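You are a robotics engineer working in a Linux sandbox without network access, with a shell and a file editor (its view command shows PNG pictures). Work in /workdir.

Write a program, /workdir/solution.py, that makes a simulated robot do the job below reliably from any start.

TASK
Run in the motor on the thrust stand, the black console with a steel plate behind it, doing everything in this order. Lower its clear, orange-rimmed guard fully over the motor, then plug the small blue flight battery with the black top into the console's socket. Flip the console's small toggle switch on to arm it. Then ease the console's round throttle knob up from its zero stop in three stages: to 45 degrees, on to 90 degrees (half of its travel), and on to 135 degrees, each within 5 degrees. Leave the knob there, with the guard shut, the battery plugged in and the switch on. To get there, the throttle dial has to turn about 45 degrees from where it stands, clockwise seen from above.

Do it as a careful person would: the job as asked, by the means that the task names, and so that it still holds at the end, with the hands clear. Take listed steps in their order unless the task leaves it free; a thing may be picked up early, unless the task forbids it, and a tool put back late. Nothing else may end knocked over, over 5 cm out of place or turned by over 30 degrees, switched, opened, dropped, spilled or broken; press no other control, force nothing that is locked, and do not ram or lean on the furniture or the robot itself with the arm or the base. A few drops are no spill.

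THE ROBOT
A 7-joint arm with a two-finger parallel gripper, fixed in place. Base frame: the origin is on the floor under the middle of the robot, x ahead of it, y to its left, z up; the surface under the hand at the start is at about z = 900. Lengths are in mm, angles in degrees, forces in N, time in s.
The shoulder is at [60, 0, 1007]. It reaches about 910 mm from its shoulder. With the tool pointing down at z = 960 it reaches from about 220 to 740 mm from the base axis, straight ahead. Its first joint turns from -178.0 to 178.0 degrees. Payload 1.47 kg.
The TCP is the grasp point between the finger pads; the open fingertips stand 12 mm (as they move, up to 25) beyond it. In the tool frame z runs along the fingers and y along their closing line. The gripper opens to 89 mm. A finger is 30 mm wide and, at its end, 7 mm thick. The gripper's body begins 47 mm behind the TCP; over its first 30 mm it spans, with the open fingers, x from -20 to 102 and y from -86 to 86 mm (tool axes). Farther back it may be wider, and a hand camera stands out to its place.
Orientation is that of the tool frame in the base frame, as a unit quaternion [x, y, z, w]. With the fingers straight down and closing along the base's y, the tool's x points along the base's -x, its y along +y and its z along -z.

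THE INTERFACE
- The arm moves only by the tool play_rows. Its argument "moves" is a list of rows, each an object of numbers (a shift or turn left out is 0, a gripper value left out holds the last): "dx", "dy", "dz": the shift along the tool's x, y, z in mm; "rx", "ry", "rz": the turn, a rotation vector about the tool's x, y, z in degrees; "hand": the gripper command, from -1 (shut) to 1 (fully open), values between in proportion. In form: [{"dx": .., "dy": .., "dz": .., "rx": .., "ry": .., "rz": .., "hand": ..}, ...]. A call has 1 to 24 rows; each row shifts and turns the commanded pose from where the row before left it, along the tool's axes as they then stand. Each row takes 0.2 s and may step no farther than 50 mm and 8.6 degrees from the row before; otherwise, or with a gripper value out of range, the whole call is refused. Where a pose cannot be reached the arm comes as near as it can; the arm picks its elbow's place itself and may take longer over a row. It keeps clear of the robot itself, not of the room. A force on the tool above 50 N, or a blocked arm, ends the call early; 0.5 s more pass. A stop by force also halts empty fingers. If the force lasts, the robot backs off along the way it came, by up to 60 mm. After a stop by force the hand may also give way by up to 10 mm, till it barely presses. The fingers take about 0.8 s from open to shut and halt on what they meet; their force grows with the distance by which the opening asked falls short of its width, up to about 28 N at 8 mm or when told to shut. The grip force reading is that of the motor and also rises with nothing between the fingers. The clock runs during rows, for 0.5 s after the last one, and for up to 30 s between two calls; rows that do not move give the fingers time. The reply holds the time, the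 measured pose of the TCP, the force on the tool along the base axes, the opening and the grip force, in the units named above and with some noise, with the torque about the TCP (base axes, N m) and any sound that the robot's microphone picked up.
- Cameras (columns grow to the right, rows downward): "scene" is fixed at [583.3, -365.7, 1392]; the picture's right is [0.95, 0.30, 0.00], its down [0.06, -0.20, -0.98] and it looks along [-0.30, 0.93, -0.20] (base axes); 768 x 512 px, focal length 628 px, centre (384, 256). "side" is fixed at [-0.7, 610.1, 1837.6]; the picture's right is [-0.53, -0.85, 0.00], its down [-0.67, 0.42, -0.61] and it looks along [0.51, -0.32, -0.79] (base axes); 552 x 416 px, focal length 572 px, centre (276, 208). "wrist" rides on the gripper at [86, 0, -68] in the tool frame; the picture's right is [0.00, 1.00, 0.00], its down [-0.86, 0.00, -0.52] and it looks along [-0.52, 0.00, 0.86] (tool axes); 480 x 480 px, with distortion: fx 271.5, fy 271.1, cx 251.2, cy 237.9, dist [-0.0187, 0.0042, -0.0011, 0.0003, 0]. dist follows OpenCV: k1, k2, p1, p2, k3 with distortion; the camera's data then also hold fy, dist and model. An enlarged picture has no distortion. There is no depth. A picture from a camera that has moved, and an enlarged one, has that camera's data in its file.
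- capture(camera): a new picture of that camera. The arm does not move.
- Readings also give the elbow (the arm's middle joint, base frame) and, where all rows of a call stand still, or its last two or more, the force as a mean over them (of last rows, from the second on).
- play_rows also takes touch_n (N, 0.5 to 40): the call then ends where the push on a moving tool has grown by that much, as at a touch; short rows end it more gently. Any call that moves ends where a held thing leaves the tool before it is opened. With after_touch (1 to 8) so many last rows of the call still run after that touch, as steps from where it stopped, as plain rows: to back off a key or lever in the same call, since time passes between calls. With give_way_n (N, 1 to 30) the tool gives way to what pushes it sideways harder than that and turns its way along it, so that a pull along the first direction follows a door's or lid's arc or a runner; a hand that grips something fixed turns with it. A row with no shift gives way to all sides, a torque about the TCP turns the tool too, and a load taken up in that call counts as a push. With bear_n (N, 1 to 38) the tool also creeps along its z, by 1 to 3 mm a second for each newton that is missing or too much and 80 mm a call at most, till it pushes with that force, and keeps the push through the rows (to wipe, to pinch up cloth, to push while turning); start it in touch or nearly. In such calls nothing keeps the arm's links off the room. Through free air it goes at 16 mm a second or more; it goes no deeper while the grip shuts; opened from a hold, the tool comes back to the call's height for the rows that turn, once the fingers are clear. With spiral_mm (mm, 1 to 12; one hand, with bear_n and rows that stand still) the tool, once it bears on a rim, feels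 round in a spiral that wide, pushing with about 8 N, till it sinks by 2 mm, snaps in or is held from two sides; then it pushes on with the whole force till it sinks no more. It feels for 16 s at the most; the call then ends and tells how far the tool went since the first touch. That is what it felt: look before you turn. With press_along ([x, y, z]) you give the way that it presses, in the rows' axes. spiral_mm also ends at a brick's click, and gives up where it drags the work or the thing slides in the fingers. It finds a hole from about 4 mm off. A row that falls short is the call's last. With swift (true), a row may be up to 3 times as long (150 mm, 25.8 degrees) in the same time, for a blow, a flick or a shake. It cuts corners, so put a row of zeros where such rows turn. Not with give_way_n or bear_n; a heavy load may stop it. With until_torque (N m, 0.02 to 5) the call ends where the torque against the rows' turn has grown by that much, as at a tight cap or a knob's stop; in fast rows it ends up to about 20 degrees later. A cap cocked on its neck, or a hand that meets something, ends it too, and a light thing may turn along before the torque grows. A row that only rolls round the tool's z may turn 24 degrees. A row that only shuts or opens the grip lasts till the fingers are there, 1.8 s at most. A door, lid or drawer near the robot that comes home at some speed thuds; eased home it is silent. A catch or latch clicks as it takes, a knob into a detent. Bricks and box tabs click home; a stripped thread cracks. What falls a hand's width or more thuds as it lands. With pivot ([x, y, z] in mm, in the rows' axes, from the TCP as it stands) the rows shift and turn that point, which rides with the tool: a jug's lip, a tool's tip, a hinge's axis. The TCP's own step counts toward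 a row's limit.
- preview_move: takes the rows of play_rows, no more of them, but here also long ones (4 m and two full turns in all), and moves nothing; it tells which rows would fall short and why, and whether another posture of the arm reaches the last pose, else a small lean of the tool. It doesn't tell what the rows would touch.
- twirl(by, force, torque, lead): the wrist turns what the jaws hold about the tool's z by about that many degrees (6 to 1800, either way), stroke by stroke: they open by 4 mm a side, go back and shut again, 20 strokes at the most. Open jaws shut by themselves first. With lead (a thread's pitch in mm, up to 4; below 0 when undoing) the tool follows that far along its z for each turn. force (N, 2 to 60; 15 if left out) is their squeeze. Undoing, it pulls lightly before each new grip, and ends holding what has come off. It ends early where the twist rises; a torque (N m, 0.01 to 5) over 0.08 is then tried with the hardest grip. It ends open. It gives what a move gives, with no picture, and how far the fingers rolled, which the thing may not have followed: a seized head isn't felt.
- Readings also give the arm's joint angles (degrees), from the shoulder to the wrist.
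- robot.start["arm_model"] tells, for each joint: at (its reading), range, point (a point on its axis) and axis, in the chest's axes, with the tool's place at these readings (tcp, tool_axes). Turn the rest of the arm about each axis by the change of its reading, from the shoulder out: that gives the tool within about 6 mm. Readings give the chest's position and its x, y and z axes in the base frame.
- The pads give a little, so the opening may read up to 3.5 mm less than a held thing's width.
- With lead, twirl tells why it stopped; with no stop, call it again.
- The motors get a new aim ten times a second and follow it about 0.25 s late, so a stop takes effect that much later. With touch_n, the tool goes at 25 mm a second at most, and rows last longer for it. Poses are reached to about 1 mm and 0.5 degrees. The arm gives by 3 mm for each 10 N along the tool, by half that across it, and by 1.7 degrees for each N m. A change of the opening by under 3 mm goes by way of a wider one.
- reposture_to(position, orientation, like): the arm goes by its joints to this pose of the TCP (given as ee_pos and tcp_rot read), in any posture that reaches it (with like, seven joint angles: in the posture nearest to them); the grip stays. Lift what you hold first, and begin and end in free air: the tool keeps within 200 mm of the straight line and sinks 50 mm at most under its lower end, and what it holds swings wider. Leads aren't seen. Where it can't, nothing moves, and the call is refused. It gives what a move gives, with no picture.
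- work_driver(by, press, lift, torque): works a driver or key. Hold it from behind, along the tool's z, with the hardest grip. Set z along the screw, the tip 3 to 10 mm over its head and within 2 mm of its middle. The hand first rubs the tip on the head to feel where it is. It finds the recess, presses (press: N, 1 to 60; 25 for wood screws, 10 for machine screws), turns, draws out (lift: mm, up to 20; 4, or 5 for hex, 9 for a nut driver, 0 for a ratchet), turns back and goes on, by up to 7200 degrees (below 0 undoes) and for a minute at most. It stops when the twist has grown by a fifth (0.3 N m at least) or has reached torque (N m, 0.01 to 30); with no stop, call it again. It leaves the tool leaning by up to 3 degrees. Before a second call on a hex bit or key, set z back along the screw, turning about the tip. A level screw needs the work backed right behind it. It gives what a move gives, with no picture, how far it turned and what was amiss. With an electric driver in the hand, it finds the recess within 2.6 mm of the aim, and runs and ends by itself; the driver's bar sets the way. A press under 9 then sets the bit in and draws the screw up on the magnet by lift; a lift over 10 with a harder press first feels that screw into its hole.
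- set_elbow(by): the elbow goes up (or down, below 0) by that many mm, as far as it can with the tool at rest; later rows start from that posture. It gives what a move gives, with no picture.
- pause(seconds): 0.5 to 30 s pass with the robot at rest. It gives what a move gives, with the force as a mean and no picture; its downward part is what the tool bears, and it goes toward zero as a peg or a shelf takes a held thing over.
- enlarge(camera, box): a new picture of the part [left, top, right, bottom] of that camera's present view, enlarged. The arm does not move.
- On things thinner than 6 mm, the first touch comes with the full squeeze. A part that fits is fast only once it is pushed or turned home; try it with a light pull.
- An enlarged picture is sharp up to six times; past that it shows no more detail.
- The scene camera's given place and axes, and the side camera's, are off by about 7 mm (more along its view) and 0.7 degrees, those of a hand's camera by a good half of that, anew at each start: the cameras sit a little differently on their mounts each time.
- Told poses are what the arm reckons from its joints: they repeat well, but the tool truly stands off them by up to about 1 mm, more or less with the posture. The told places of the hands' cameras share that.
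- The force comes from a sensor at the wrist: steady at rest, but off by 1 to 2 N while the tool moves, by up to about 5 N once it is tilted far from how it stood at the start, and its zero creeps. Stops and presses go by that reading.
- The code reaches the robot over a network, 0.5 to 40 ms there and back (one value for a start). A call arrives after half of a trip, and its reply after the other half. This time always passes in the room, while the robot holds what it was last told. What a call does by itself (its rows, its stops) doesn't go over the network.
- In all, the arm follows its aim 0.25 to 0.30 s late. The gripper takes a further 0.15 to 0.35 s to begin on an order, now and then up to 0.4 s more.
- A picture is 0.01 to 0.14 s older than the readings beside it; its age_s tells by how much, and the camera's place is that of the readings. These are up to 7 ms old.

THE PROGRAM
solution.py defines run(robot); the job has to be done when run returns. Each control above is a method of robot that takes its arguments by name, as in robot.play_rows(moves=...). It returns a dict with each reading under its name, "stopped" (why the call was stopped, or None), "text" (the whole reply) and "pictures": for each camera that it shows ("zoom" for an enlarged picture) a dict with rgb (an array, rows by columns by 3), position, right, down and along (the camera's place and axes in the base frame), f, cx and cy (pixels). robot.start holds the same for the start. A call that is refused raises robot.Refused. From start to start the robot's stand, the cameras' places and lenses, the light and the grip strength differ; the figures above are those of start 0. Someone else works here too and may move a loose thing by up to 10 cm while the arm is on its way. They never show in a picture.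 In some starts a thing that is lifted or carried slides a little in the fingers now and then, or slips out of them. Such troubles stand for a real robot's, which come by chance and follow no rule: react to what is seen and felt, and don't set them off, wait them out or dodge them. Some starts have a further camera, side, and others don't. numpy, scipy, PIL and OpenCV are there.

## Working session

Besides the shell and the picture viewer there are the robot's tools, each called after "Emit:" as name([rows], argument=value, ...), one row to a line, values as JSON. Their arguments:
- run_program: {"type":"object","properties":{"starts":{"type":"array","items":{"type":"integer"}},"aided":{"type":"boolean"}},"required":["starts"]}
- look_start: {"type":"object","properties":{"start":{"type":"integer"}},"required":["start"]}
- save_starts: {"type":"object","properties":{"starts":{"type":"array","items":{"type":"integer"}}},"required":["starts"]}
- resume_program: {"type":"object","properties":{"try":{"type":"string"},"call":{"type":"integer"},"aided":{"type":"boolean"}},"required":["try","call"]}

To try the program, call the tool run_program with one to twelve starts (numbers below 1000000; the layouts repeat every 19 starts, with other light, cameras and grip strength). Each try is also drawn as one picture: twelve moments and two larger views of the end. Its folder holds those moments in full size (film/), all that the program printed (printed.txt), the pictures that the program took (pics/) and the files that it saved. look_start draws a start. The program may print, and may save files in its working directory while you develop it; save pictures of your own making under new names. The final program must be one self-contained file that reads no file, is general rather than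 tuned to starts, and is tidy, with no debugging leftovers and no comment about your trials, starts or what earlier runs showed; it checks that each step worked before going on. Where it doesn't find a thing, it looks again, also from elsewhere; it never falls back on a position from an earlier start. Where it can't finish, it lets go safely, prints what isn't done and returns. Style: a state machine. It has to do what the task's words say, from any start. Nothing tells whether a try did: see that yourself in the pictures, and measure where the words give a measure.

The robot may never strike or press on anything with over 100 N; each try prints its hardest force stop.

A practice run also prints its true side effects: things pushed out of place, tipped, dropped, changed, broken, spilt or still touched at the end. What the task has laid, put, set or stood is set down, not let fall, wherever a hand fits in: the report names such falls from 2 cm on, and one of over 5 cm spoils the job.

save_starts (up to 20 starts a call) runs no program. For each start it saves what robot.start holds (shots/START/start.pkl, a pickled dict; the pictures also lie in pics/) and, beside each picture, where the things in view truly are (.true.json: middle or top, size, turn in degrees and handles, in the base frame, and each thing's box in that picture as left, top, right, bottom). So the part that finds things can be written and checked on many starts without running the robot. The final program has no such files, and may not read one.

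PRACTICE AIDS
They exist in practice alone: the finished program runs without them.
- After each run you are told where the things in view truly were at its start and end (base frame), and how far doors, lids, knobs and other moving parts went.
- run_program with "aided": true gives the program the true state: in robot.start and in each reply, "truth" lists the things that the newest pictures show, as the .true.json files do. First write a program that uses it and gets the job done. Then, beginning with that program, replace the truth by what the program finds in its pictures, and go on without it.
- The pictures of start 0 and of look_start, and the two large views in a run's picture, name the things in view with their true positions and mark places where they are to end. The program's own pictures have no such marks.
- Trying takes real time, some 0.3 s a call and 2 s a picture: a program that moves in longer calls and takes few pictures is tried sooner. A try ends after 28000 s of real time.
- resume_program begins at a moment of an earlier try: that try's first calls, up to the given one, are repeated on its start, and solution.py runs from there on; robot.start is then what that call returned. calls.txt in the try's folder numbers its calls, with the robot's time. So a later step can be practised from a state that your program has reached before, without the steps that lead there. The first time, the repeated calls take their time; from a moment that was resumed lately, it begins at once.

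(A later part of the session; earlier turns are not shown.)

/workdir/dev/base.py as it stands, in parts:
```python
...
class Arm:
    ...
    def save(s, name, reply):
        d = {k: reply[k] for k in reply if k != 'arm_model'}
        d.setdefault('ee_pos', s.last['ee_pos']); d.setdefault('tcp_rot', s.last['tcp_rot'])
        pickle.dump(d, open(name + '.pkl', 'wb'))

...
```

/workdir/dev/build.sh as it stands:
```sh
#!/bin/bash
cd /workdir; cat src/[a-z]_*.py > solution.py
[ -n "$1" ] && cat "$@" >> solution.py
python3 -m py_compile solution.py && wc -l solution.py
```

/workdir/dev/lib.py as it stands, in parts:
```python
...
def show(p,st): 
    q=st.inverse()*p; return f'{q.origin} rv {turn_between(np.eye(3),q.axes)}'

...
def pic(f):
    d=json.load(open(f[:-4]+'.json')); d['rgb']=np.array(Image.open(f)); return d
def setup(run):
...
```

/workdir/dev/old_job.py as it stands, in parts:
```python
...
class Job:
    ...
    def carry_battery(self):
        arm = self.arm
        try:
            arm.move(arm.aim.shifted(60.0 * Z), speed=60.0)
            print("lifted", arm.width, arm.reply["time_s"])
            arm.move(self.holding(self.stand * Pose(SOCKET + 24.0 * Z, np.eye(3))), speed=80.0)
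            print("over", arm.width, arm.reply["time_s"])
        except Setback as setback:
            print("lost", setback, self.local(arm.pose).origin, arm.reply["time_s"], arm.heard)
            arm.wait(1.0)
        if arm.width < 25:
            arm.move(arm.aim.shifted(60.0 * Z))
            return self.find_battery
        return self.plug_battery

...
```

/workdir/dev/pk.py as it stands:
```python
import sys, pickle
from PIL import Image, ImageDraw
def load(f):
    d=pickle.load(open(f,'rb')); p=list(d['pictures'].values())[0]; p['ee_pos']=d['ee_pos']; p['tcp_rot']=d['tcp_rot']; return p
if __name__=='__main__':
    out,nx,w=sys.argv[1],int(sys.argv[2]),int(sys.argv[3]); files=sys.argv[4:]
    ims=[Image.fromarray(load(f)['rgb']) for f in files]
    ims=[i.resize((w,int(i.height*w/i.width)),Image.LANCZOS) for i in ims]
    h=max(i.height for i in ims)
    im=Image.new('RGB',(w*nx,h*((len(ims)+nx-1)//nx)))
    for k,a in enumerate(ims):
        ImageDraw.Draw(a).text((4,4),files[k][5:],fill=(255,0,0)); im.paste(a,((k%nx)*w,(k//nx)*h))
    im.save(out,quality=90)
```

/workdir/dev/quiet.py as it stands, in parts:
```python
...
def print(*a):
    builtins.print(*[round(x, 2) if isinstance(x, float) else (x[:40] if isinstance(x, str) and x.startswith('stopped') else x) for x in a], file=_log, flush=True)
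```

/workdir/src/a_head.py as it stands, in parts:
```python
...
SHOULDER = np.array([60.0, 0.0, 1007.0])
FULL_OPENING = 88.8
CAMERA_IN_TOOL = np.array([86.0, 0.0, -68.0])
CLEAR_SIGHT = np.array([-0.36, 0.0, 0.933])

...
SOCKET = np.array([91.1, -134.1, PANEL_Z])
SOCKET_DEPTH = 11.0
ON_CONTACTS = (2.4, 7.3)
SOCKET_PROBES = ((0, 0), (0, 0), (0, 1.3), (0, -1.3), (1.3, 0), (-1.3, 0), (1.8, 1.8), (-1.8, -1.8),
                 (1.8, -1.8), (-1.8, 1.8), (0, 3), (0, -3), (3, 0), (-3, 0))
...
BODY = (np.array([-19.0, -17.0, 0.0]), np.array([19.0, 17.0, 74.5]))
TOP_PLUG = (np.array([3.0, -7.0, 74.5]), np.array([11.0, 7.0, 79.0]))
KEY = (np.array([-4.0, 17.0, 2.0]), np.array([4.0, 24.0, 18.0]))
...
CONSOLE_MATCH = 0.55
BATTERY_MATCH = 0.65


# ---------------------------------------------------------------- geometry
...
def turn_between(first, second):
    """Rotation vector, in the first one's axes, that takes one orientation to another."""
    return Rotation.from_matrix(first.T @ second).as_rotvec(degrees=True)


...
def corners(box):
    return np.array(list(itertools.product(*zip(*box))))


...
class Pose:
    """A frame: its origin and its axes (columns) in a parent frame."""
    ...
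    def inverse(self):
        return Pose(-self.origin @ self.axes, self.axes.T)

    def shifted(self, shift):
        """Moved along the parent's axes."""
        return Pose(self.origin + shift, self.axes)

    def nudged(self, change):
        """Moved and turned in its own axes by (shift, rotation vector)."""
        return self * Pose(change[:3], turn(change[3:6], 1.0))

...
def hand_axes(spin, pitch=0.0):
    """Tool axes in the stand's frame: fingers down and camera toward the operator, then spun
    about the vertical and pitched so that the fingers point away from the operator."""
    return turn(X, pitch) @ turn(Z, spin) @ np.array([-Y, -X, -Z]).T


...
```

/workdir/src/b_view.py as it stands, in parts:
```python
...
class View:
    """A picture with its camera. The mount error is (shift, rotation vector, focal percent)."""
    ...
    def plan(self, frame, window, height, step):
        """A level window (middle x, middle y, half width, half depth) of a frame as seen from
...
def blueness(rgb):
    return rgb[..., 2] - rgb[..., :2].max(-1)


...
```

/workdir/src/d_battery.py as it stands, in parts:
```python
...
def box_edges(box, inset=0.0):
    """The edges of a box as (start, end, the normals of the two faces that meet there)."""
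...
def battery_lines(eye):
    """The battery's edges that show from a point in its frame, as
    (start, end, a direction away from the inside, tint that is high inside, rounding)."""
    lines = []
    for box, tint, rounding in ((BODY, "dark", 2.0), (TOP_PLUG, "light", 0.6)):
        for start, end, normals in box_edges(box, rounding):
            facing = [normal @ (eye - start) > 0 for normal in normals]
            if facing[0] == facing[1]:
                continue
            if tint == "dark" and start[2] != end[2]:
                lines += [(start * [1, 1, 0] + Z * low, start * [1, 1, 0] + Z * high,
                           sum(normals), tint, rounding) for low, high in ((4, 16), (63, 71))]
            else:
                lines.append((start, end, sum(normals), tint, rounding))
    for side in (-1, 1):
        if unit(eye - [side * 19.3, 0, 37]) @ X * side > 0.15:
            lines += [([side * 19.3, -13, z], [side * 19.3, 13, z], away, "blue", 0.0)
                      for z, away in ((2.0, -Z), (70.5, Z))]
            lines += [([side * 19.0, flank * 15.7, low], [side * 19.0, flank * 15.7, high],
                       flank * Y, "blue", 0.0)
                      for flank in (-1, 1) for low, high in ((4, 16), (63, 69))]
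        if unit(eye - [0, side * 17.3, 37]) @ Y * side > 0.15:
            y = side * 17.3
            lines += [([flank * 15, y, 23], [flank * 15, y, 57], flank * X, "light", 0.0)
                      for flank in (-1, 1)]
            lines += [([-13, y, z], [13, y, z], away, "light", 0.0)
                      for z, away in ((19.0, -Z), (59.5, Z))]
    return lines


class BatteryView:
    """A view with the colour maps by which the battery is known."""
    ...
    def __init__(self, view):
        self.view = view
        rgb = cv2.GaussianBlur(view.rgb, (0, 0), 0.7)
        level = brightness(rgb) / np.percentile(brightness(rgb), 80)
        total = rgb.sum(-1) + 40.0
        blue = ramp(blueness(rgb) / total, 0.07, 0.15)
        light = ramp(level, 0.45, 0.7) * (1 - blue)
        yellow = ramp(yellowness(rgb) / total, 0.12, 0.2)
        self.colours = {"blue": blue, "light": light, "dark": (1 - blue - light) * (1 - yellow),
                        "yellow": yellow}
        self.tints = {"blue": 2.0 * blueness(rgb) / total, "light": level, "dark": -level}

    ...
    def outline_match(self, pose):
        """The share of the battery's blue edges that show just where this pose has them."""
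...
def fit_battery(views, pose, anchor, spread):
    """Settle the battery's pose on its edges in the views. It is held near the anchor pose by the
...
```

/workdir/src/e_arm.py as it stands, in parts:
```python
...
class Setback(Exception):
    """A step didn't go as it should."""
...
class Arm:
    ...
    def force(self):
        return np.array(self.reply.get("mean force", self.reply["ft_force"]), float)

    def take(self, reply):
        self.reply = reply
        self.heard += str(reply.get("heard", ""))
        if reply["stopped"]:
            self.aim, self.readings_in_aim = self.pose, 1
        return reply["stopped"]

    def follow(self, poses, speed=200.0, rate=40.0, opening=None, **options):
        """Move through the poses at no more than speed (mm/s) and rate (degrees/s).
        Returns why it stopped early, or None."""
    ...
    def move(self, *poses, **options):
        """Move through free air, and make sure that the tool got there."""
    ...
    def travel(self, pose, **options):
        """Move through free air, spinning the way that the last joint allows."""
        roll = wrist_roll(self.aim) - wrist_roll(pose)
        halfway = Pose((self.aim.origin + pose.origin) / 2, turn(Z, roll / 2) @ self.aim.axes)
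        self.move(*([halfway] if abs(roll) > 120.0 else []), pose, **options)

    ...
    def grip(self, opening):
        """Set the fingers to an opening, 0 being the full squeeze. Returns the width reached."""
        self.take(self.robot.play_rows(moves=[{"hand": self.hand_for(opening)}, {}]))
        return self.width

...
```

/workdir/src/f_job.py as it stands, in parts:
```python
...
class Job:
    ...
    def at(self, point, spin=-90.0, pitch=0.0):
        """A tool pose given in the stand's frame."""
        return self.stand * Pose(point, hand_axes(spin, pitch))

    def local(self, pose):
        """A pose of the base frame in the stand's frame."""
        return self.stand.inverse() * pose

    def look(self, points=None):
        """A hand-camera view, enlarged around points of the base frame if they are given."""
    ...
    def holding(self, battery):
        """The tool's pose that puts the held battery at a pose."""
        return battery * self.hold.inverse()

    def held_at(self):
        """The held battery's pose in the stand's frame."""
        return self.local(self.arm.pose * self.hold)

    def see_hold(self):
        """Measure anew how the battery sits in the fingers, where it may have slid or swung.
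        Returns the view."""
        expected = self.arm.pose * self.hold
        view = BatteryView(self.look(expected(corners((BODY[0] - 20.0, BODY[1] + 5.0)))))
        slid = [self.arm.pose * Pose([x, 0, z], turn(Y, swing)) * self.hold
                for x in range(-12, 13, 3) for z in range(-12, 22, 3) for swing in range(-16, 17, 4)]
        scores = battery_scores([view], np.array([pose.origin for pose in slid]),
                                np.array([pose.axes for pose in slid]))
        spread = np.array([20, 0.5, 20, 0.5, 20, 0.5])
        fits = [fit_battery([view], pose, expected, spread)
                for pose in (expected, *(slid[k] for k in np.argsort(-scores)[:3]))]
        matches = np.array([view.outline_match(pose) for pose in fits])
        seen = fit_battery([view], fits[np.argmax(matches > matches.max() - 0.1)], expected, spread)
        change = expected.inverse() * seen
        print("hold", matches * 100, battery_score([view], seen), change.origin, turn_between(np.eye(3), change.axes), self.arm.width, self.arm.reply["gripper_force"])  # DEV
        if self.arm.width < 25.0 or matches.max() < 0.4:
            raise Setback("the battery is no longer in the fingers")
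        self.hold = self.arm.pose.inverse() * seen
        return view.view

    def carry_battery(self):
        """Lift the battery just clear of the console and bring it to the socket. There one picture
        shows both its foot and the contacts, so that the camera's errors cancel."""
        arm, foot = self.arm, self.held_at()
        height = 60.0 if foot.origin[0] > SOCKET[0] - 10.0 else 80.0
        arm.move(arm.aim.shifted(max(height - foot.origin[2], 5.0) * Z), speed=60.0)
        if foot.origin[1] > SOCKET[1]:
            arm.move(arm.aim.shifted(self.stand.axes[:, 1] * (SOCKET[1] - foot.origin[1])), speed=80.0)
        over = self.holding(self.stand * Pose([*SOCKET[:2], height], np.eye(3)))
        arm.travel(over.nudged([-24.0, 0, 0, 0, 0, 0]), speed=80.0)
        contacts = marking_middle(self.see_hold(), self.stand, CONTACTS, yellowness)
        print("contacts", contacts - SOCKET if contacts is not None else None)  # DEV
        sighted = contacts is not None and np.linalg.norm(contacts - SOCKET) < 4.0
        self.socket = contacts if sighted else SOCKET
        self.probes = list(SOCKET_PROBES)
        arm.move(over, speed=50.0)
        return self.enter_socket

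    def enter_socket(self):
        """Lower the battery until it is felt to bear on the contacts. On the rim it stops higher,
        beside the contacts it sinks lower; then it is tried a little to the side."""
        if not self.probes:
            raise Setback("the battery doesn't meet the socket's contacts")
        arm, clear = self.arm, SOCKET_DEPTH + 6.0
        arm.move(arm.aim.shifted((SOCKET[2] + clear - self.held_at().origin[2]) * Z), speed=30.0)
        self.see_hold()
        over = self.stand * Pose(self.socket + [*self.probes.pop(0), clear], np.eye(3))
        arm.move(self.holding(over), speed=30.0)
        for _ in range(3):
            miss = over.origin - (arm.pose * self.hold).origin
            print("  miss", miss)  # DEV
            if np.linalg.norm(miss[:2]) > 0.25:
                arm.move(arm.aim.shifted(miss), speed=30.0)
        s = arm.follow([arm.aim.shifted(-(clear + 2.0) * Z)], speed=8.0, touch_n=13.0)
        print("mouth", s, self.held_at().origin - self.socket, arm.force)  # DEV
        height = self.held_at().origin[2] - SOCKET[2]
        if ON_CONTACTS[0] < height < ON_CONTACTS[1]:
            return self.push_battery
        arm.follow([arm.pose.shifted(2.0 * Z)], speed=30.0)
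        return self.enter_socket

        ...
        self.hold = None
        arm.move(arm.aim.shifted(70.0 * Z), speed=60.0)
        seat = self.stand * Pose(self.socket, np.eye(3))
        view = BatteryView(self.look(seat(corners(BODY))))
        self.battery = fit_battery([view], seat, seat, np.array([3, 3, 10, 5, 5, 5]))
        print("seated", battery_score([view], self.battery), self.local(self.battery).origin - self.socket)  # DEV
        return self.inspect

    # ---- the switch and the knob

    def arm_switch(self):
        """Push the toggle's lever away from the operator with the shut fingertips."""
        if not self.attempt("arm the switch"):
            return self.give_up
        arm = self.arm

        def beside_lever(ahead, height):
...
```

```bash
cd /workdir && for d in runs/015*; do echo == $d; grep -v -E "^(inspect|display|guesses|knob|battery|foot)" $d/log.txt | cut -c1-150; done
```

```text
== runs/015_start2
hold [88.  81.  78.7 88. ] 0.84 [ 0.1 -0.2  0.3] [-0.3  0.8  0.1] 34.8 24.1
contacts [-0.  -2.3  0. ]
hold [75.9 79.2 70.8 75.9] 0.84 [ 0.4 -0.3 -0.3] [-0.1  0.1  0.1] 34.8 24.0
  miss [0.6 0.2 0.9]
  miss [-0.6  0.5 -0.7]
  miss [0.7 0.7 0.1]
mouth None [0.1 0.3 4.5] [-2.3  0.4  8.5]
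push None [ 0.3  1.6 -1.8] [-3.7  2.9 21.7] snap 34.8
hold [48.1 76.9 48.1 48.1] 0.79 [0.1 0.  5.9] [ 0.1 -7.7 -0.1] 34.8 24.5
relaxed [0.4 1.7 4.1] [ 0.3 -0.6  4.1] [ 2.3 -1.1  0.1]
seated 0.87 [-0.1  1.5 -1. ]
switch stopped in row 14: the force on the tool [  41.6 -162.1   76.3] snapclick
Done: guard shut, battery plugged in, switch on, throttle run up.
== runs/015_start3
hold [81.5 89.8 89.8 81.5] 0.84 [ 0.3 -0.3 -0.5] [0.2 0.7 0. ] 34.8 21.1
contacts [ 0.7 -1.4  0. ]
hold [69.4 83.3 83.3 69.4] 0.85 [-1.2 -0.1  5.1] [-0.4 -6.   0.3] 34.8 20.6
  miss [ 0.3 -0.1 -0.1]
  miss [-0.1  0.3 -0.3]
  miss [0.  0.2 0.3]
mouth None [-0.5  1.4  5.5] [-2.2 -0.5 10.5]
push None [-2.6  2.7 -4.2] [-6.  -3.1 18.2]  34.8
hold [75.  83.3 73.1 73.1] 0.76 [ 3.1 -0.7  6. ] [-0.4 -4.7 -0.5] 34.8 20.9
relaxed [0.6 1.8 1.9] [1.3 0.4 1.9] [-1.2 -2.1  1.4]
seated 0.87 [ 0.6  2.1 -0.9]
hold [79.2 79.2 83.3 79.2] 0.84 [-0.2  0.2 -0.4] [0.2 1.2 0.1] 34.8 20.8
contacts [ 0.6 -1.5  0. ]
hold [79.2 79.2 79.2 79.2] 0.8 [ 0.2 -0.1 -0.1] [ 0. -0.  0.] 34.8 20.8
  miss [-0.1  0.  -0.2]
  miss [-0.1  0.  -0.2]
  miss [-0.1  0.  -0.2]
mouth None [-0.1  1.   4.4] [-1.9 -0.8  8.7]
push None [ 0.4  2.8 -4.1] [-4.3 -3.  19.1]  34.8
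hold [58.3 58.3 58.3 58.3] 0.83 [3.  0.2 1.3] [-0.2 -0.2  0.1] 34.8 20.9
relaxed [ 3.3  3.  -2.9] [ 3.9  1.5 -2.9] [ 0.1 -0.1  0.7]
seated 0.86 [ 0.9  1.9 -0.7]
hold [77.3 75.  77.3 77.3] 0.84 [ 0.7  0.1 -1. ] [0.3 0.6 0. ] 34.8 21.0
contacts [ 0.8 -1.5  0. ]
hold [79.2 83.3 91.7 79.2] 0.86 [-1.   0.1  4.9] [-0.3 -6.2  1. ] 34.8 21.2
  miss [ 0.  -0.9 -0.9]
  miss [0.  0.2 0.9]
  miss [0.  0.2 0.9]
mouth stopped in row 12: the force on the tool [-0.4  0.6  8.5] [-0.3  0.   0.5]
hold [65.7 66.7 65.7 77.8] 0.84 [ 0.  -0.  -5.3] [ 0.3  6.6 -0.4] 34.8 20.6
  miss [-0.   0.8 -0.1]
  miss [-0.  -0.4  0.2]
  miss [ 0.1 -0.4  0.2]
mouth None [0.1 0.3 4.1] [-1.4  0.5  7.6]
push None [ 1.3  1.8 -4.3] [-5.2 -3.8 19.7] snap 34.8
hold [48.6 45.8 63.9 50. ] 0.69 [-0.1 -0.6  6.8] [-0.8 -6.9  0.2] 34.8 20.3
relaxed [1.3 1.2 2.6] [ 2.1 -0.3  2.6] [1.  2.1 0.7]
seated 0.86 [ 0.4  1.  -1.2]
switch stopped in row 15: the force on the tool [  41.4 -161.6   76.2] snapclick
Done: guard shut, battery plugged in, switch on, throttle run up.
== runs/015_start5
hold [88. 88. 88. 88.] 0.72 [-0.2  0.2 -0.4] [-0.1  0.5 -0.2] 35.2 22.7
contacts [ 0.2 -1.7  0. ]
hold [85.6 85.6 89.8 85.6] 0.81 [ 0.4 -0.1  0.1] [-0.1  0.1 -0.1] 35.2 22.8
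  miss [ 0.6  0.4 -0.7]
  miss [-0.7 -0.8  0.4]
  miss [0.5 0.5 0.3]
mouth None [0.1 1.  5. ] [-1.5  0.7  8.1]
push None [ 0.6  2.3 -2.1] [-4.4  3.3 19.5]  34.7
hold [66.7 66.7 66.7 66.7] 0.8 [ 1.4 -0.   0. ] [-0.3 -0.3 -0.1] 34.7 23.1
relaxed [ 2.   2.3 -2. ] [ 2.2  0.6 -2. ] [0.  0.  0.6]
seated 0.87 [ 0.4  2.2 -0.5]
hold [92.1 60.6 92.1 92.1] 0.71 [-0.4 -0.1  0.1] [-0.2  0.4 -0. ] 34.7 23.1
contacts [ 0.1 -1.6  0. ]
hold [89.8 89.8 89.8 89.8] 0.79 [0.  0.  0.1] [-0.1  0.3 -0. ] 34.7 23.4
  miss [ 0.5  0.3 -0.5]
  miss [-0.6 -0.2  0.5]
  miss [ 0.2  0.2 -0.1]
mouth None [0.1 0.9 4.9] [-2.1  1.8  8.8]
push None [ 0.4  2.5 -1.2] [-5.   3.8 20.7]  34.7
hold [64.8 64.8 64.8 64.8] 0.81 [ 1.7 -0.2 -0.5] [-0.3 -0.4 -0.1] 34.7 23.0
relaxed [ 2.1  2.3 -1.8] [ 2.2  0.7 -1.8] [ 0.  0. -1.]
seated 0.87 [ 0.4  2.  -1.3]
hold [88.  89.8 64.8 64.8] 0.68 [-0.1  0.4  0.4] [-0.2  0.5 -0.1] 34.7 22.9
contacts [ 0.7 -1.4  0. ]
hold [79.2 69.4 33.3 33.3] 0.79 [-0.2 -0.3 -0.4] [ 0.   0.2 -0. ] 34.7 23.1
  miss [ 0.2 -0.2 -0.1]
  miss [ 0.2 -0.2 -0.2]
  miss [ 0.2 -0.2 -0.2]
mouth None [-0.3  1.   4.5] [-0.7  1.9  8.1]
push stopped in row 10: the force on the tool [ 0.1  2.  -1.8] [-0.3  0.2  0.9] snap 34.7
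hold [64.8 64.8 64.8 64.8] 0.81 [ 1.1 -0.1  0.1] [-0.4 -0.2  0. ] 34.7 22.7
relaxed [ 1.2  2.1 -1.7] [ 2.   0.6 -1.7] [ 1.4 -1.5 -0.3]
seated 0.87 [-0.4  1.3 -1.1]
switch stopped in row 14: the force on the tool [  41.4 -162.7   76.9] snapclick
Done: guard shut, battery plugged in, switch on, throttle run up.
== runs/015_start6
hold [77.3 77.3 73.1 77.3] 0.8 [-0.  -0.6 -0.7] [-0.   0.8  0.1] 34.8 28.1
contacts [ 0.8 -0.3  0. ]
hold [88.  79.2 83.3 75. ] 0.74 [-0.   0.1  0.1] [ 0.  -0.1  0. ] 34.8 28.3
  miss [ 0.1 -0.6 -0.2]
  miss [-0.2  0.8 -0.2]
  miss [ 0.3 -0.7  0.3]
mouth None [-0.3  0.4  5.2] [-2.9  0.4  8.9]
push None [ 0.1  2.1 -0.3] [-3.  -2.5 21.9] snap 34.8
hold [66.7 66.7 64.8 54.2] 0.8 [ 1.7  0.2 -0.9] [-0.2 -0.6 -0. ] 34.8 27.2
relaxed [ 1.8  2.1 -1.3] [ 2.6  1.8 -1.3] [ 1.   2.9 -0.8]
seated 0.87 [-0.3  1.4  0.3]
switch stopped in row 15: the force on the tool [  41.6 -159.2   75.8] snapclick
Done: guard shut, battery plugged in, switch on, throttle run up.
== runs/015_start7
hold [89.8 80.6 89.8 80.6] 0.7 [-0.5 -0.2 -0.5] [-0.2  0.7  0.1] 34.8 28.1
contacts [ 1.1 -0.8  0. ]
hold [83.3 83.3 72.2 83.3] 0.72 [0.3 0.3 0. ] [-0.1  0.1 -0.1] 34.8 27.7
  miss [ 0.5 -0.4  0.4]
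  miss [-0.4  0.  -0.5]
  miss [-0.3  0.1 -0.1]
mouth None [-0.5  0.3  4.6] [0.6 1.5 8.1]
push None [-0.3  2.1 -1.5] [-0.7  1.6 20.9]  34.8
hold [62.5 70.8 50.  62.5] 0.76 [ 2.   0.2 -0.7] [ 0.1 -0.8 -0.1] 34.8 27.8
relaxed [ 1.7  2.4 -2.2] [ 2.8  1.6 -2.2] [ 0.9 -0.2  1. ]
seated 0.87 [-0.2  1.1 -1.5]
switch stopped in row 15: the force on the tool [  40.3 -161.5   77.3] snapclick
Done: guard shut, battery plugged in, switch on, throttle run up.
== runs/015_start8
hold [88.  89.8 83.3 83.3] 0.51 [ 0.2 -0.   0.1] [0.1 0.7 0. ] 34.7 28.1
contacts [ 0.1 -0.4  0. ]
hold [91.7 33.3 69.4 33.3] 0.57 [-0.7 -0.  -0.1] [-0.1  0.1 -0. ] 34.7 28.1
  miss [-0.  -0.1 -0.1]
  miss [-0.  -0.1 -0.1]
  miss [-0.  -0.1 -0.1]
mouth None [-0.7  0.5  4.7] [-0.6  2.   7.8]
push None [-0.1  2.2 -1. ] [-3.7  3.4 21.3] snap 34.7
hold [48.1 85.2 48.1 48.1] 0.56 [ 0.6 -0.5  4. ] [-0.2 -7.2 -0.4] 34.7 27.5
relaxed [0.5 1.8 2.9] [0.6 1.4 2.9] [ 2.4 -1.2 -1.2]
seated 0.87 [-0.2  1.7 -0.6]
switch stopped in row 15: the force on the tool [  41.7 -160.7   76.4] snapclick
Done: guard shut, battery plugged in, switch on, throttle run up.
```

```bash
cd /workdir && cat > dev/t_face.py <<'EOF'
exec(open('dev/lib.py').read())
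Rc=Rotation.from_matrix(np.array([[0,1,0],[-0.8572,0,-0.515],[-0.515,0,0.8572]]).T).as_matrix()
ims=[]
for s in (2,6,7):
    run=f'runs/015_start{s}'
    st,m,fs=setup(run)
    f=[f for f in fs if 'zoom' in f][10]
    v=View(pic(f),m); b=BatteryView(v)
    tool=v.told*Pose(CAMERA_IN_TOOL,Rc).inverse()
    exp=tool*Pose([0,0,70],hand_axes(-90)).inverse()
    p=fit_battery([b],exp,exp,np.array([10,.5,10,.5,.1,.5])); print(f,show(p,exp))
    face=p*Pose([-19.3,0,0],np.array([Y,Z,X]).T)
    rgb,xs,ys=v.plan(face,(0,38,22,42),0,0.1)
    bl=blueness(cv2.GaussianBlur(rgb,(0,0),1)); 
    for z in (6,10,14,30,45,58,64,67):
        r=bl[abs(ys[:,0]-z)<1].mean(0); t=r>np.percentile(r,60)/2; e=xs[0][:-1][t[1:]!=t[:-1]]; print('  z',z,e)
    for y in (-12,-8.2,0,8.2):
        r=bl[:,abs(xs[0]-y)<0.25].mean(1); t=r>np.percentile(r,80)/2; e=ys[:-1,0][t[1:]!=t[:-1]]; print('  y',y,e)
    ims.append(rgb[::-1].astype('u1'))
    if s==2:
        rgb,xs,ys=v.plan(p,(0,0,42,22),74.5,0.1); ims.append(np.rot90(np.clip(rgb*1.8,0,255)).astype('u1'))
        ims.append(cv2.resize(v.rgb.astype('u1'),(841,841)))
Image.fromarray(np.hstack(ims)).resize((1820,588)).save('v/s.png')
EOF
python3 dev/t_face.py
```

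```text
runs/015_start2/pics/057_zoom.png [-0.13 -0.56  0.52] rv [-0.11  0.06  0.28]
  z 6 [-15.8  -8.6  -7.8  -0.5   0.2   7.4   8.2  15.5]
  z 10 [-15.8  -8.5  -7.8  -0.5   0.2   7.5   8.1  15.5]
  z 14 [-15.8  -8.4  -7.8  -0.5   0.2   7.6   8.1  15.5]
  z 30 [-17.   16.7]
  z 45 [-16.9  16.5]
  z 58 [-17.1  16.7]
  z 64 [-17.   -8.5  -7.7  -0.5   0.3   7.5   8.2  15.6  15.9  16.7]
  z 67 [-15.7  -8.5  -7.7  -0.5   0.3   7.5   8.2  15.4]
  y -12 [ 2.8 70.9]
  y -8.2 [20.2 62.7]
  y 0 [20.3 62.6]
  y 8.2 [ 9.9 62.9]
runs/015_start6/pics/057_zoom.png [-0.64  0.11  0.7 ] rv [0.33 0.08 0.25]
  z 6 [-15.5  -8.4  -7.6  -0.5   0.3   7.4   8.2  15.4]
  z 10 [-15.5  -8.4  -7.6  -0.4   0.3   7.4   8.1  15.3]
  z 14 [-15.5  -8.3  -7.6  -0.4   0.3   7.6   8.1  15.3]
  z 30 [-16.6  16.4]
  z 45 [-16.6  16.3]
  z 58 [-16.8  16.4]
  z 64 [-15.5  -8.3  -7.6  -0.5   0.3   7.3   8.1  15.2]
  z 67 [-15.5  -8.3  -7.5  -0.5   0.3   7.3   8.1  15.2]
  y -12 [ 2.5 70.2]
  y -8.2 [19.8 62.2]
  y 0 [20. 62.]
  y 8.2 [12.5 18.  19.3 63.7 64.5 67.3 67.8 69.2]
runs/015_start7/pics/057_zoom.png [-0.09 -0.07  0.08] rv [0.   0.06 0.19]
  z 6 [-15.7  -8.5  -7.8  -0.3   0.1   7.7   8.   15.5]
  z 10 [-15.7  -8.4  -7.8  -0.2  -0.1   7.6   8.1  15.5]
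  z 14 [-15.7  -8.4  -7.7  -0.2   0.    7.7   8.   15.5]
  z 30 [-16.7  16.7]
  z 45 [-16.7  16.5]
  z 58 [-17.   16.6]
  z 64 [-17.   -8.5  -7.7  -0.5   0.2   7.5   8.1  15.5  16.2  16.6]
  z 67 [-15.7  -8.4  -7.7  -0.5   0.2   7.4   8.2  15.4]
  y -12 [ 2.9 70.9]
  y -8.2 [19.7 62.7]
  y 0 [19.9 62.8]
  y 8.2 [11.4 66.3]
```

View /workdir/v/s.png

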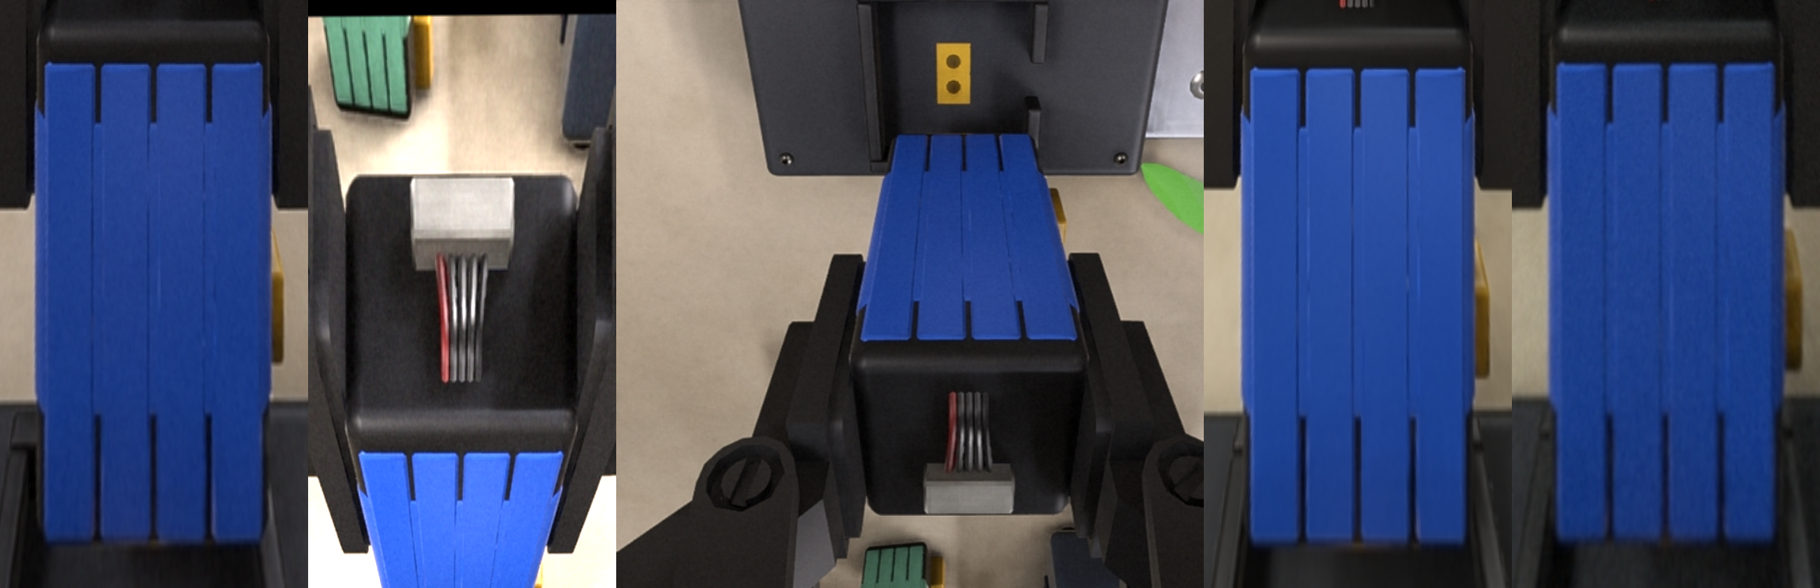

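```bash
cd /workdir && python3 - <<'EOF'
p='/workdir/src/d_battery.py'
s=open(p).read()
s=s.replace('''    for box, tint, rounding in ((BODY, "dark", 2.0), (TOP_PLUG, "light", 0.6)):
        for start, end, normals in box_edges(box, rounding):
            facing = [normal @ (eye - start) > 0 for normal in normals]
            if facing[0] == facing[1]:
                continue
''','''    for box, tint, rounding in ((BODY, "dark", 2.0), (TOP_PLUG, "light", 0.6), (WRAP, "blue", 2.0)):
        for start, end, normals in box_edges(box, rounding):
            facing = [normal @ (eye - start) > 0 for normal in normals]
            if facing[0] == facing[1] or (tint == "blue" and start[2] == end[2]):
                continue
''')
s=s.replace("((2.0, -Z), (70.5, Z))","((2.6, -Z), (70.7, Z))").replace("((4, 16), (63, 69))","((4, 16), (65.5, 69.5))")
s=s.replace('''        self.tints = {"blue": 2.0 * blueness(rgb) / total, "light": level, "dark": -level}''','''        self.tints = {"blue": blueness(rgb) / max(np.percentile(blueness(rgb), 99), 30.0),
                      "light": level, "dark": -level}''')
open(p,'w').write(s)
p='/workdir/src/a_head.py'
s=open(p).read()
s=s.replace("TOP_PLUG = (","WRAP = (np.array([-19.3, -17.3, 20.0]), np.array([19.3, 17.3, 61.0]))\nTOP_PLUG = (")
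open(p,'w').write(s)
EOF
cat > dev/t_hold.py <<'EOF'
exec(open('dev/lib.py').read())
Rc=Rotation.from_matrix(np.array([[0,1,0],[-0.8572,0,-0.515],[-0.515,0,0.8572]]).T).as_matrix()
np.set_printoptions(precision=1,suppress=True)
for run in sorted(glob.glob('runs/015*'))+['runs/010_start3','runs/010_start4']:
    st,m,fs=setup(run)
    for f in [f for f in fs if 'zoom' in f][10:12]:
        v=View(pic(f),m); b=BatteryView(v)
        tool=v.told*Pose(CAMERA_IN_TOOL,Rc).inverse()
        exp=tool*Pose([0,0,70],hand_axes(-90)).inverse()
        out=[]
        for c in ([0]*6,[-1,0,5,0,-6.5,0],[3,0,-4,0,4,0]):
            p=fit_battery([b],exp.nudged(c),exp,np.array([20,.5,20,.5,20,.5])); q=exp.inverse()*p
            out.append('%.2f %s %.1f'%(b.outline_match(p),q.origin,turn_between(np.eye(3),q.axes)[1]))
        print(run[5:],' | '.join(out))
EOF
python3 dev/t_hold.py
```

```text
015_start2 0.99 [-0.2 -0.7  0.4] 0.3 | 0.99 [-0.2 -0.7  0.4] 0.3 | 0.99 [-0.2 -0.7  0.4] 0.3
015_start2 0.99 [-0.2 -0.7  0.2] 0.3 | 0.99 [-0.2 -0.7  0.3] 0.3 | 0.99 [-0.2 -0.7  0.2] 0.3
015_start3 0.99 [ 1.   0.1 -0.3] 0.3 | 0.99 [ 1.2  0.1 -0.3] -0.1 | 0.99 [ 1.   0.1 -0.3] 0.3
015_start3 0.99 [ 1.   0.  -0.2] 0.2 | 0.99 [ 1.   0.  -0.2] 0.2 | 0.99 [ 1.   0.  -0.2] 0.3
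015_start5 0.99 [ 0.7  0.2 -1. ] 0.1 | 0.99 [ 0.7  0.2 -0.9] 0.1 | 0.99 [ 0.7  0.2 -1. ] 0.1
015_start5 0.99 [ 0.8  0.2 -1.1] 0.2 | 0.99 [ 0.8  0.2 -1.1] 0.2 | 0.99 [ 0.8  0.2 -1.1] 0.2
015_start6 0.99 [-0.   0.1 -1. ] 0.5 | 0.99 [-0.   0.1 -1.1] 0.5 | 0.99 [-0.   0.1 -1. ] 0.5
015_start6 0.99 [ 0.   0.1 -1. ] 0.5 | 0.99 [ 0.   0.1 -1. ] 0.5 | 0.75 [-1.6  0.2  2. ] 1.9
015_start7 1.00 [-0.  -0.1 -0.1] 0.2 | 1.00 [-0.  -0.1 -0.1] 0.2 | 1.00 [-0.  -0.1 -0.1] 0.2
015_start7 1.00 [-0.1 -0.1 -0.2] 0.3 | 1.00 [-0.1 -0.1 -0.2] 0.3 | 1.00 [-0.1 -0.1 -0.2] 0.3
015_start8 0.99 [-0.8  0.3  0.3] 0.2 | 0.99 [-0.8  0.3  0.3] 0.2 | 0.99 [-0.8  0.3  0.3] 0.2
015_start8 0.99 [-0.9  0.2  0.2] 0.3 | 0.99 [-0.9  0.2  0.2] 0.3 | 0.99 [-0.9  0.2  0.2] 0.3
010_start3 0.99 [ 0.8 -0.1 -0.5] 0.2 | 0.99 [ 0.8 -0.1 -0.6] 0.3 | 0.99 [ 0.8 -0.1 -0.5] 0.2
010_start3 0.99 [ 0.8 -0.1 -0.4] 0.2 | 0.99 [ 0.8 -0.1 -0.4] 0.2 | 0.99 [ 0.8 -0.1 -0.4] 0.2
010_start4 1.00 [ 0.2 -0.  -0.3] 0.5 | 1.00 [ 0.2 -0.  -0.3] 0.5 | 1.00 [ 0.2 -0.  -0.3] 0.5
010_start4 0.99 [ 0.2 -0.  -0.3] 0.4 | 0.99 [ 0.2 -0.  -0.3] 0.4 | 0.99 [ 0.2 -0.  -0.3] 0.4
```

```bash
cd /workdir && python3 - <<'EOF'
p='/workdir/src/f_job.py'
s=open(p).read()
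a=s.index('    def enter_socket(self):'); b=s.index('    # ---- the switch and the knob')
new='''    def press_down(self, point, target):
        """Lower a point of the tool onto a target in the stand's frame. It goes in short steps,
        steered against the arm's sideways give, until a snap, a firm push, or an early hard stop."""
        arm = self.arm
        unloaded, arm.heard = arm.force[2], ""
        for _ in range(18):
            offset = self.local(arm.pose)(point) - target
            push = arm.force[2] - unloaded
            print("  ", offset, self.stand.axes.T @ arm.force, arm.heard)  # DEV
            if "snap" in arm.heard or offset[2] < -5.0 or push > (8.0 if offset[2] > ON_RIM else 24.0):
                break
            step = self.stand.axes @ [*np.clip(-0.8 * offset[:2], -1.0, 1.0), -3.0]
            arm.follow([arm.aim.shifted(step)], speed=20.0)
        arm.follow([arm.pose], speed=40.0)

    def plug_battery(self):
        """Press the battery into the socket and try it with a light pull. If it isn't fast, it has
        missed the contacts, and is tried again a little to the side."""
        if not self.probes:
            raise Setback("the battery doesn't take in the socket")
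        arm, start = self.arm, 21.0
        arm.move(arm.aim.shifted((SOCKET[2] + start - self.held_at().origin[2]) * Z), speed=30.0)
        self.see_hold()
        target = self.socket + [*self.probes.pop(0), 0.0]
        arm.move(self.holding(self.stand * Pose(target + start * Z, np.eye(3))), speed=30.0)
        self.press_down(self.hold.origin, target)
        inside = self.held_at().origin[2] - SOCKET[2] < ON_RIM
        fast = arm.follow([arm.aim.shifted(6.0 * Z)], speed=4.0, touch_n=4.0)
        print("pull", inside, fast, self.held_at().origin - target, arm.force)  # DEV
        if not (inside and fast):
            return self.plug_battery
        arm.grip(55.0)
        self.hold = None
        arm.move(arm.aim.shifted(70.0 * Z), speed=60.0)
        return self.check_plug

    def check_plug(self):
        """See how deep the battery stands. A weak grip may have slid before it was home; then the
        shut fingertips press on its top."""
        arm, seat = self.arm, self.stand * Pose(self.socket, np.eye(3))
        view = BatteryView(self.look(seat(corners(BODY))))
        seen = fit_battery([view], seat, seat, np.array([3, 3, 10, 5, 5, 5]))
        print("seated", view.outline_match(seen), self.local(seen).origin - self.socket)  # DEV
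        if view.outline_match(seen) > OUTLINE_MATCH and 2.0 < seat.inverse()(seen.origin)[2] < ON_RIM:
            top = self.socket + [-13.0, 0.0, BODY[1][2]]
            arm.travel(self.at(top + 80.0 * Z), opening=0.0)
            arm.move(self.at(top + (FINGER_REACH + 18.0) * Z), speed=60.0)
            self.press_down(FINGER_REACH * Z, top)
            arm.move(arm.aim.shifted(50.0 * Z), speed=60.0)
        return self.inspect

'''
s=s[:a]+new+s[b:]
s=s.replace("return self.enter_socket","return self.plug_battery").replace("matches.max() < 0.4","matches.max() < OUTLINE_MATCH")
s=s.replace("matches > matches.max() - 0.1","matches > matches.max() - 0.05")
open(p,'w').write(s)
p='/workdir/src/a_head.py'
s=open(p).read()
s=s.replace("SOCKET_DEPTH = 11.0\nON_CONTACTS = (2.4, 7.3)\n","ON_RIM = 7.5\n").replace("BATTERY_MATCH = 0.65\n","BATTERY_MATCH = 0.65\nOUTLINE_MATCH = 0.5\n").replace("FULL_OPENING = 88.8\n","FULL_OPENING = 88.8\nFINGER_REACH = 25.0\n")
open(p,'w').write(s)
p='/workdir/src/e_arm.py'
s=open(p).read()
s=s.replace('''            self.aim, self.readings_in_aim = self.pose, 1
        return reply["stopped"]
''','''            self.aim, self.readings_in_aim = self.pose, 1
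            if "left the tool" in reply["stopped"]:
                raise Setback("what the fingers held has slipped out")
        return reply["stopped"]
''')
open(p,'w').write(s)
EOF
cat > dev/x_prev.py <<'EOF'


def run(robot):
    r = robot.preview_move(moves=[{"dz": -50}, {"rx": 40}])
    print({k: v for k, v in r.items() if k not in ('pictures',)})
    r = robot.preview_move(moves=[{"dz": -50}, {"dy": 900}, {"dy": -900}])
    print({k: v for k, v in r.items() if k not in ('pictures',)})
    r = robot.preview_move(moves=[{"rz": 170}, {"ry": 60}])
    print({k: v for k, v in r.items() if k not in ('pictures',)})
EOF
dev/build.sh dev/x_prev.py; cat dev/kin.py | head -50
```

```text
1149 solution.py
from lib import *
M=pickle.load(open('shots/0/start.pkl','rb'))['arm_model']
def fk(q):
    T=Pose([0,0,1007],np.eye(3))
    for a,a0,p,ax in zip(q,M['at'],M['point'],M['axis']):
        R=turn(unit(np.array(ax)),a-a0); T=T*Pose(p-R@p,R)
    return T*Pose(M['tcp'],Rotation.from_matrix(np.array(M['tool_axes']).T).as_matrix())
def ik(P,j3=0):
    h=bearing(P.origin-SHOULDER)
    def c(q):
        T=fk(q); return np.r_[T.origin-P.origin,5*turn_between(T.axes,P.axes),q[2]-j3,.01*q[4]]
    r=least_squares(c,[h,0,0,90,0,70,wrap(h-bearing(P.axes[:,0]))]); return r.x,np.linalg.norm(r.fun[:6])
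LAY={'A':Pose([494,523,900],turn(Z,-45)),'B':Pose([629,-459,900],turn(Z,-135)),'C':Pose([593,-423,900],turn(Z,-135))}
if __name__=='__main__':
    np.set_printoptions(precision=0,linewidth=200)
    for n in 'AB':
        for ang,pitch,back in ((60,55,0),(60,45,0),(60,50,50),(30,45,0),(0,55,0),(0,55,40),(0,45,0),(0,45,35),(0,40,0),(0,40,35)):
            ax=hand_axes(-90,pitch); P=LAY[n]*Pose(guard_frame(ang)(HANDLE_FROM_HINGE)-(12+back)*ax[:,2],ax)
            q,e=ik(P); print(n,ang,pitch,back,q,round(e,1))
        for spin,pitch in ((-30,20),(-100,40),(-100,35),(-160,25),(-280,20)):
            q,e=ik(LAY[n]*looking_at([*PANEL[:2],PANEL_Z],hand_axes(spin,pitch),310.)); print(n,'view',spin,pitch,q,round(e,1))
```

Emit:
resume_program(try="010_start2", call=94)

```text
start 2: the program ran to its end; ended at 129 s after 3 calls; force stops 0; side effects: none; picture: runs/016_start2/film.png
truly, at the start (base frame, mm): propeller guard middle [652.0, -482.0, 1110.0], turned to 60.0 degrees (shut 0.0, open 100.0); thrust stand middle [593.0, -423.0, 923.0], turned -135.0 degrees; arming switch middle [453.0, -343.0, 951.0], turned to -0.0 degrees (shut 0.0, open 40.0); throttle dial middle [543.0, -253.0, 944.0], turned to 0.0 degrees (shut 0.0, open 180.0)
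truly, at the end (base frame, mm): propeller guard middle [628.0, -458.0, 985.0], turned to -0.0 degrees (shut 0.0, open 100.0); thrust stand middle [593.0, -423.0, 923.0], turned -135.0 degrees; arming switch middle [453.0, -343.0, 951.0], turned to -0.0 degrees (shut 0.0, open 40.0); throttle dial middle [543.0, -253.0, 944.0], turned to 0.0 degrees (shut 0.0, open 180.0); flight battery middle [439.0, -397.0, 980.0], turned -134.0 degrees; cell tester button middle [274.0, -486.0, 923.0], slid to -0.0 (shut 0.0, open 2.0); cell tester middle [304.0, -516.0, 916.0], turned -135.0 degrees; small anticlockwise propeller middle [454.0, -545.0, 904.0], turned -135.0 degrees; flight battery middle [201.0, -589.0, 939.0], turned -126.0 degrees; thrust stand motor middle [629.0, -459.0, 954.0], turned to -0.0 degrees (shut 0.0, open 360.0); small anticlockwise propeller middle [651.0, -183.0, 904.0], turned -45.0 degrees; flight battery middle [144.0, -639.0, 939.0], turned -133.0 degrees; ultrasonic bath start button middle [725.0, -173.0, 941.0], slid to -0.0 (shut 0.0, open 2.0)
truly, parts that move: propeller guard turns from 0 (shut) to 100 (open) degrees: 60 at the start, -0 to 60 on the way, -0 at the end; arming switch turns from 0 (shut) to 40 (open) degrees: -0 at the start, -0 to -0 on the way, -0 at the end; throttle dial turns from 0 (shut) to 180 (open) degrees: 0 at the start, 0 to 0 on the way, 0 at the end; cell tester button slides from 0 (shut) to 2 (open) mm: -0 at the start, -0 to -0 on the way, -0 at the end; thrust stand motor turns from 0 (shut) to 360 (open) degrees: -0 at the start, -0 to -0 on the way, -0 at the end; charger mode dial turns from 0 (shut) to 120 (open) degrees: 0 at the start, 0 to 0 on the way, 0 at the end; battery tin lid turns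 from 0 (shut) to 105 (open) degrees: -0 at the start, -0 to -0 on the way, -0 at the end; ultrasonic bath start button slides from 0 (shut) to 2 (open) mm: -0 at the start, -0 to -0 on the way, -0 at the end
{'stopped': None, 'text': 'every row is in reach', 'every row is in reach': ''}
{'stopped': None, 'text': 'would fall short: row 2, 3 (row 2: the arm is stretched; short by 658.0 mm and 0.0 degrees; another posture of the arm reaches the last pose)', 'would fall short': 'row 2, 3 (row 2: the arm is stretched; short by 658.0 mm and 0.0 degrees; another posture of the arm reaches the last pose)'}
{'stopped': None, 'text': 'every row is in reach', 'every row is in reach': ''}
```

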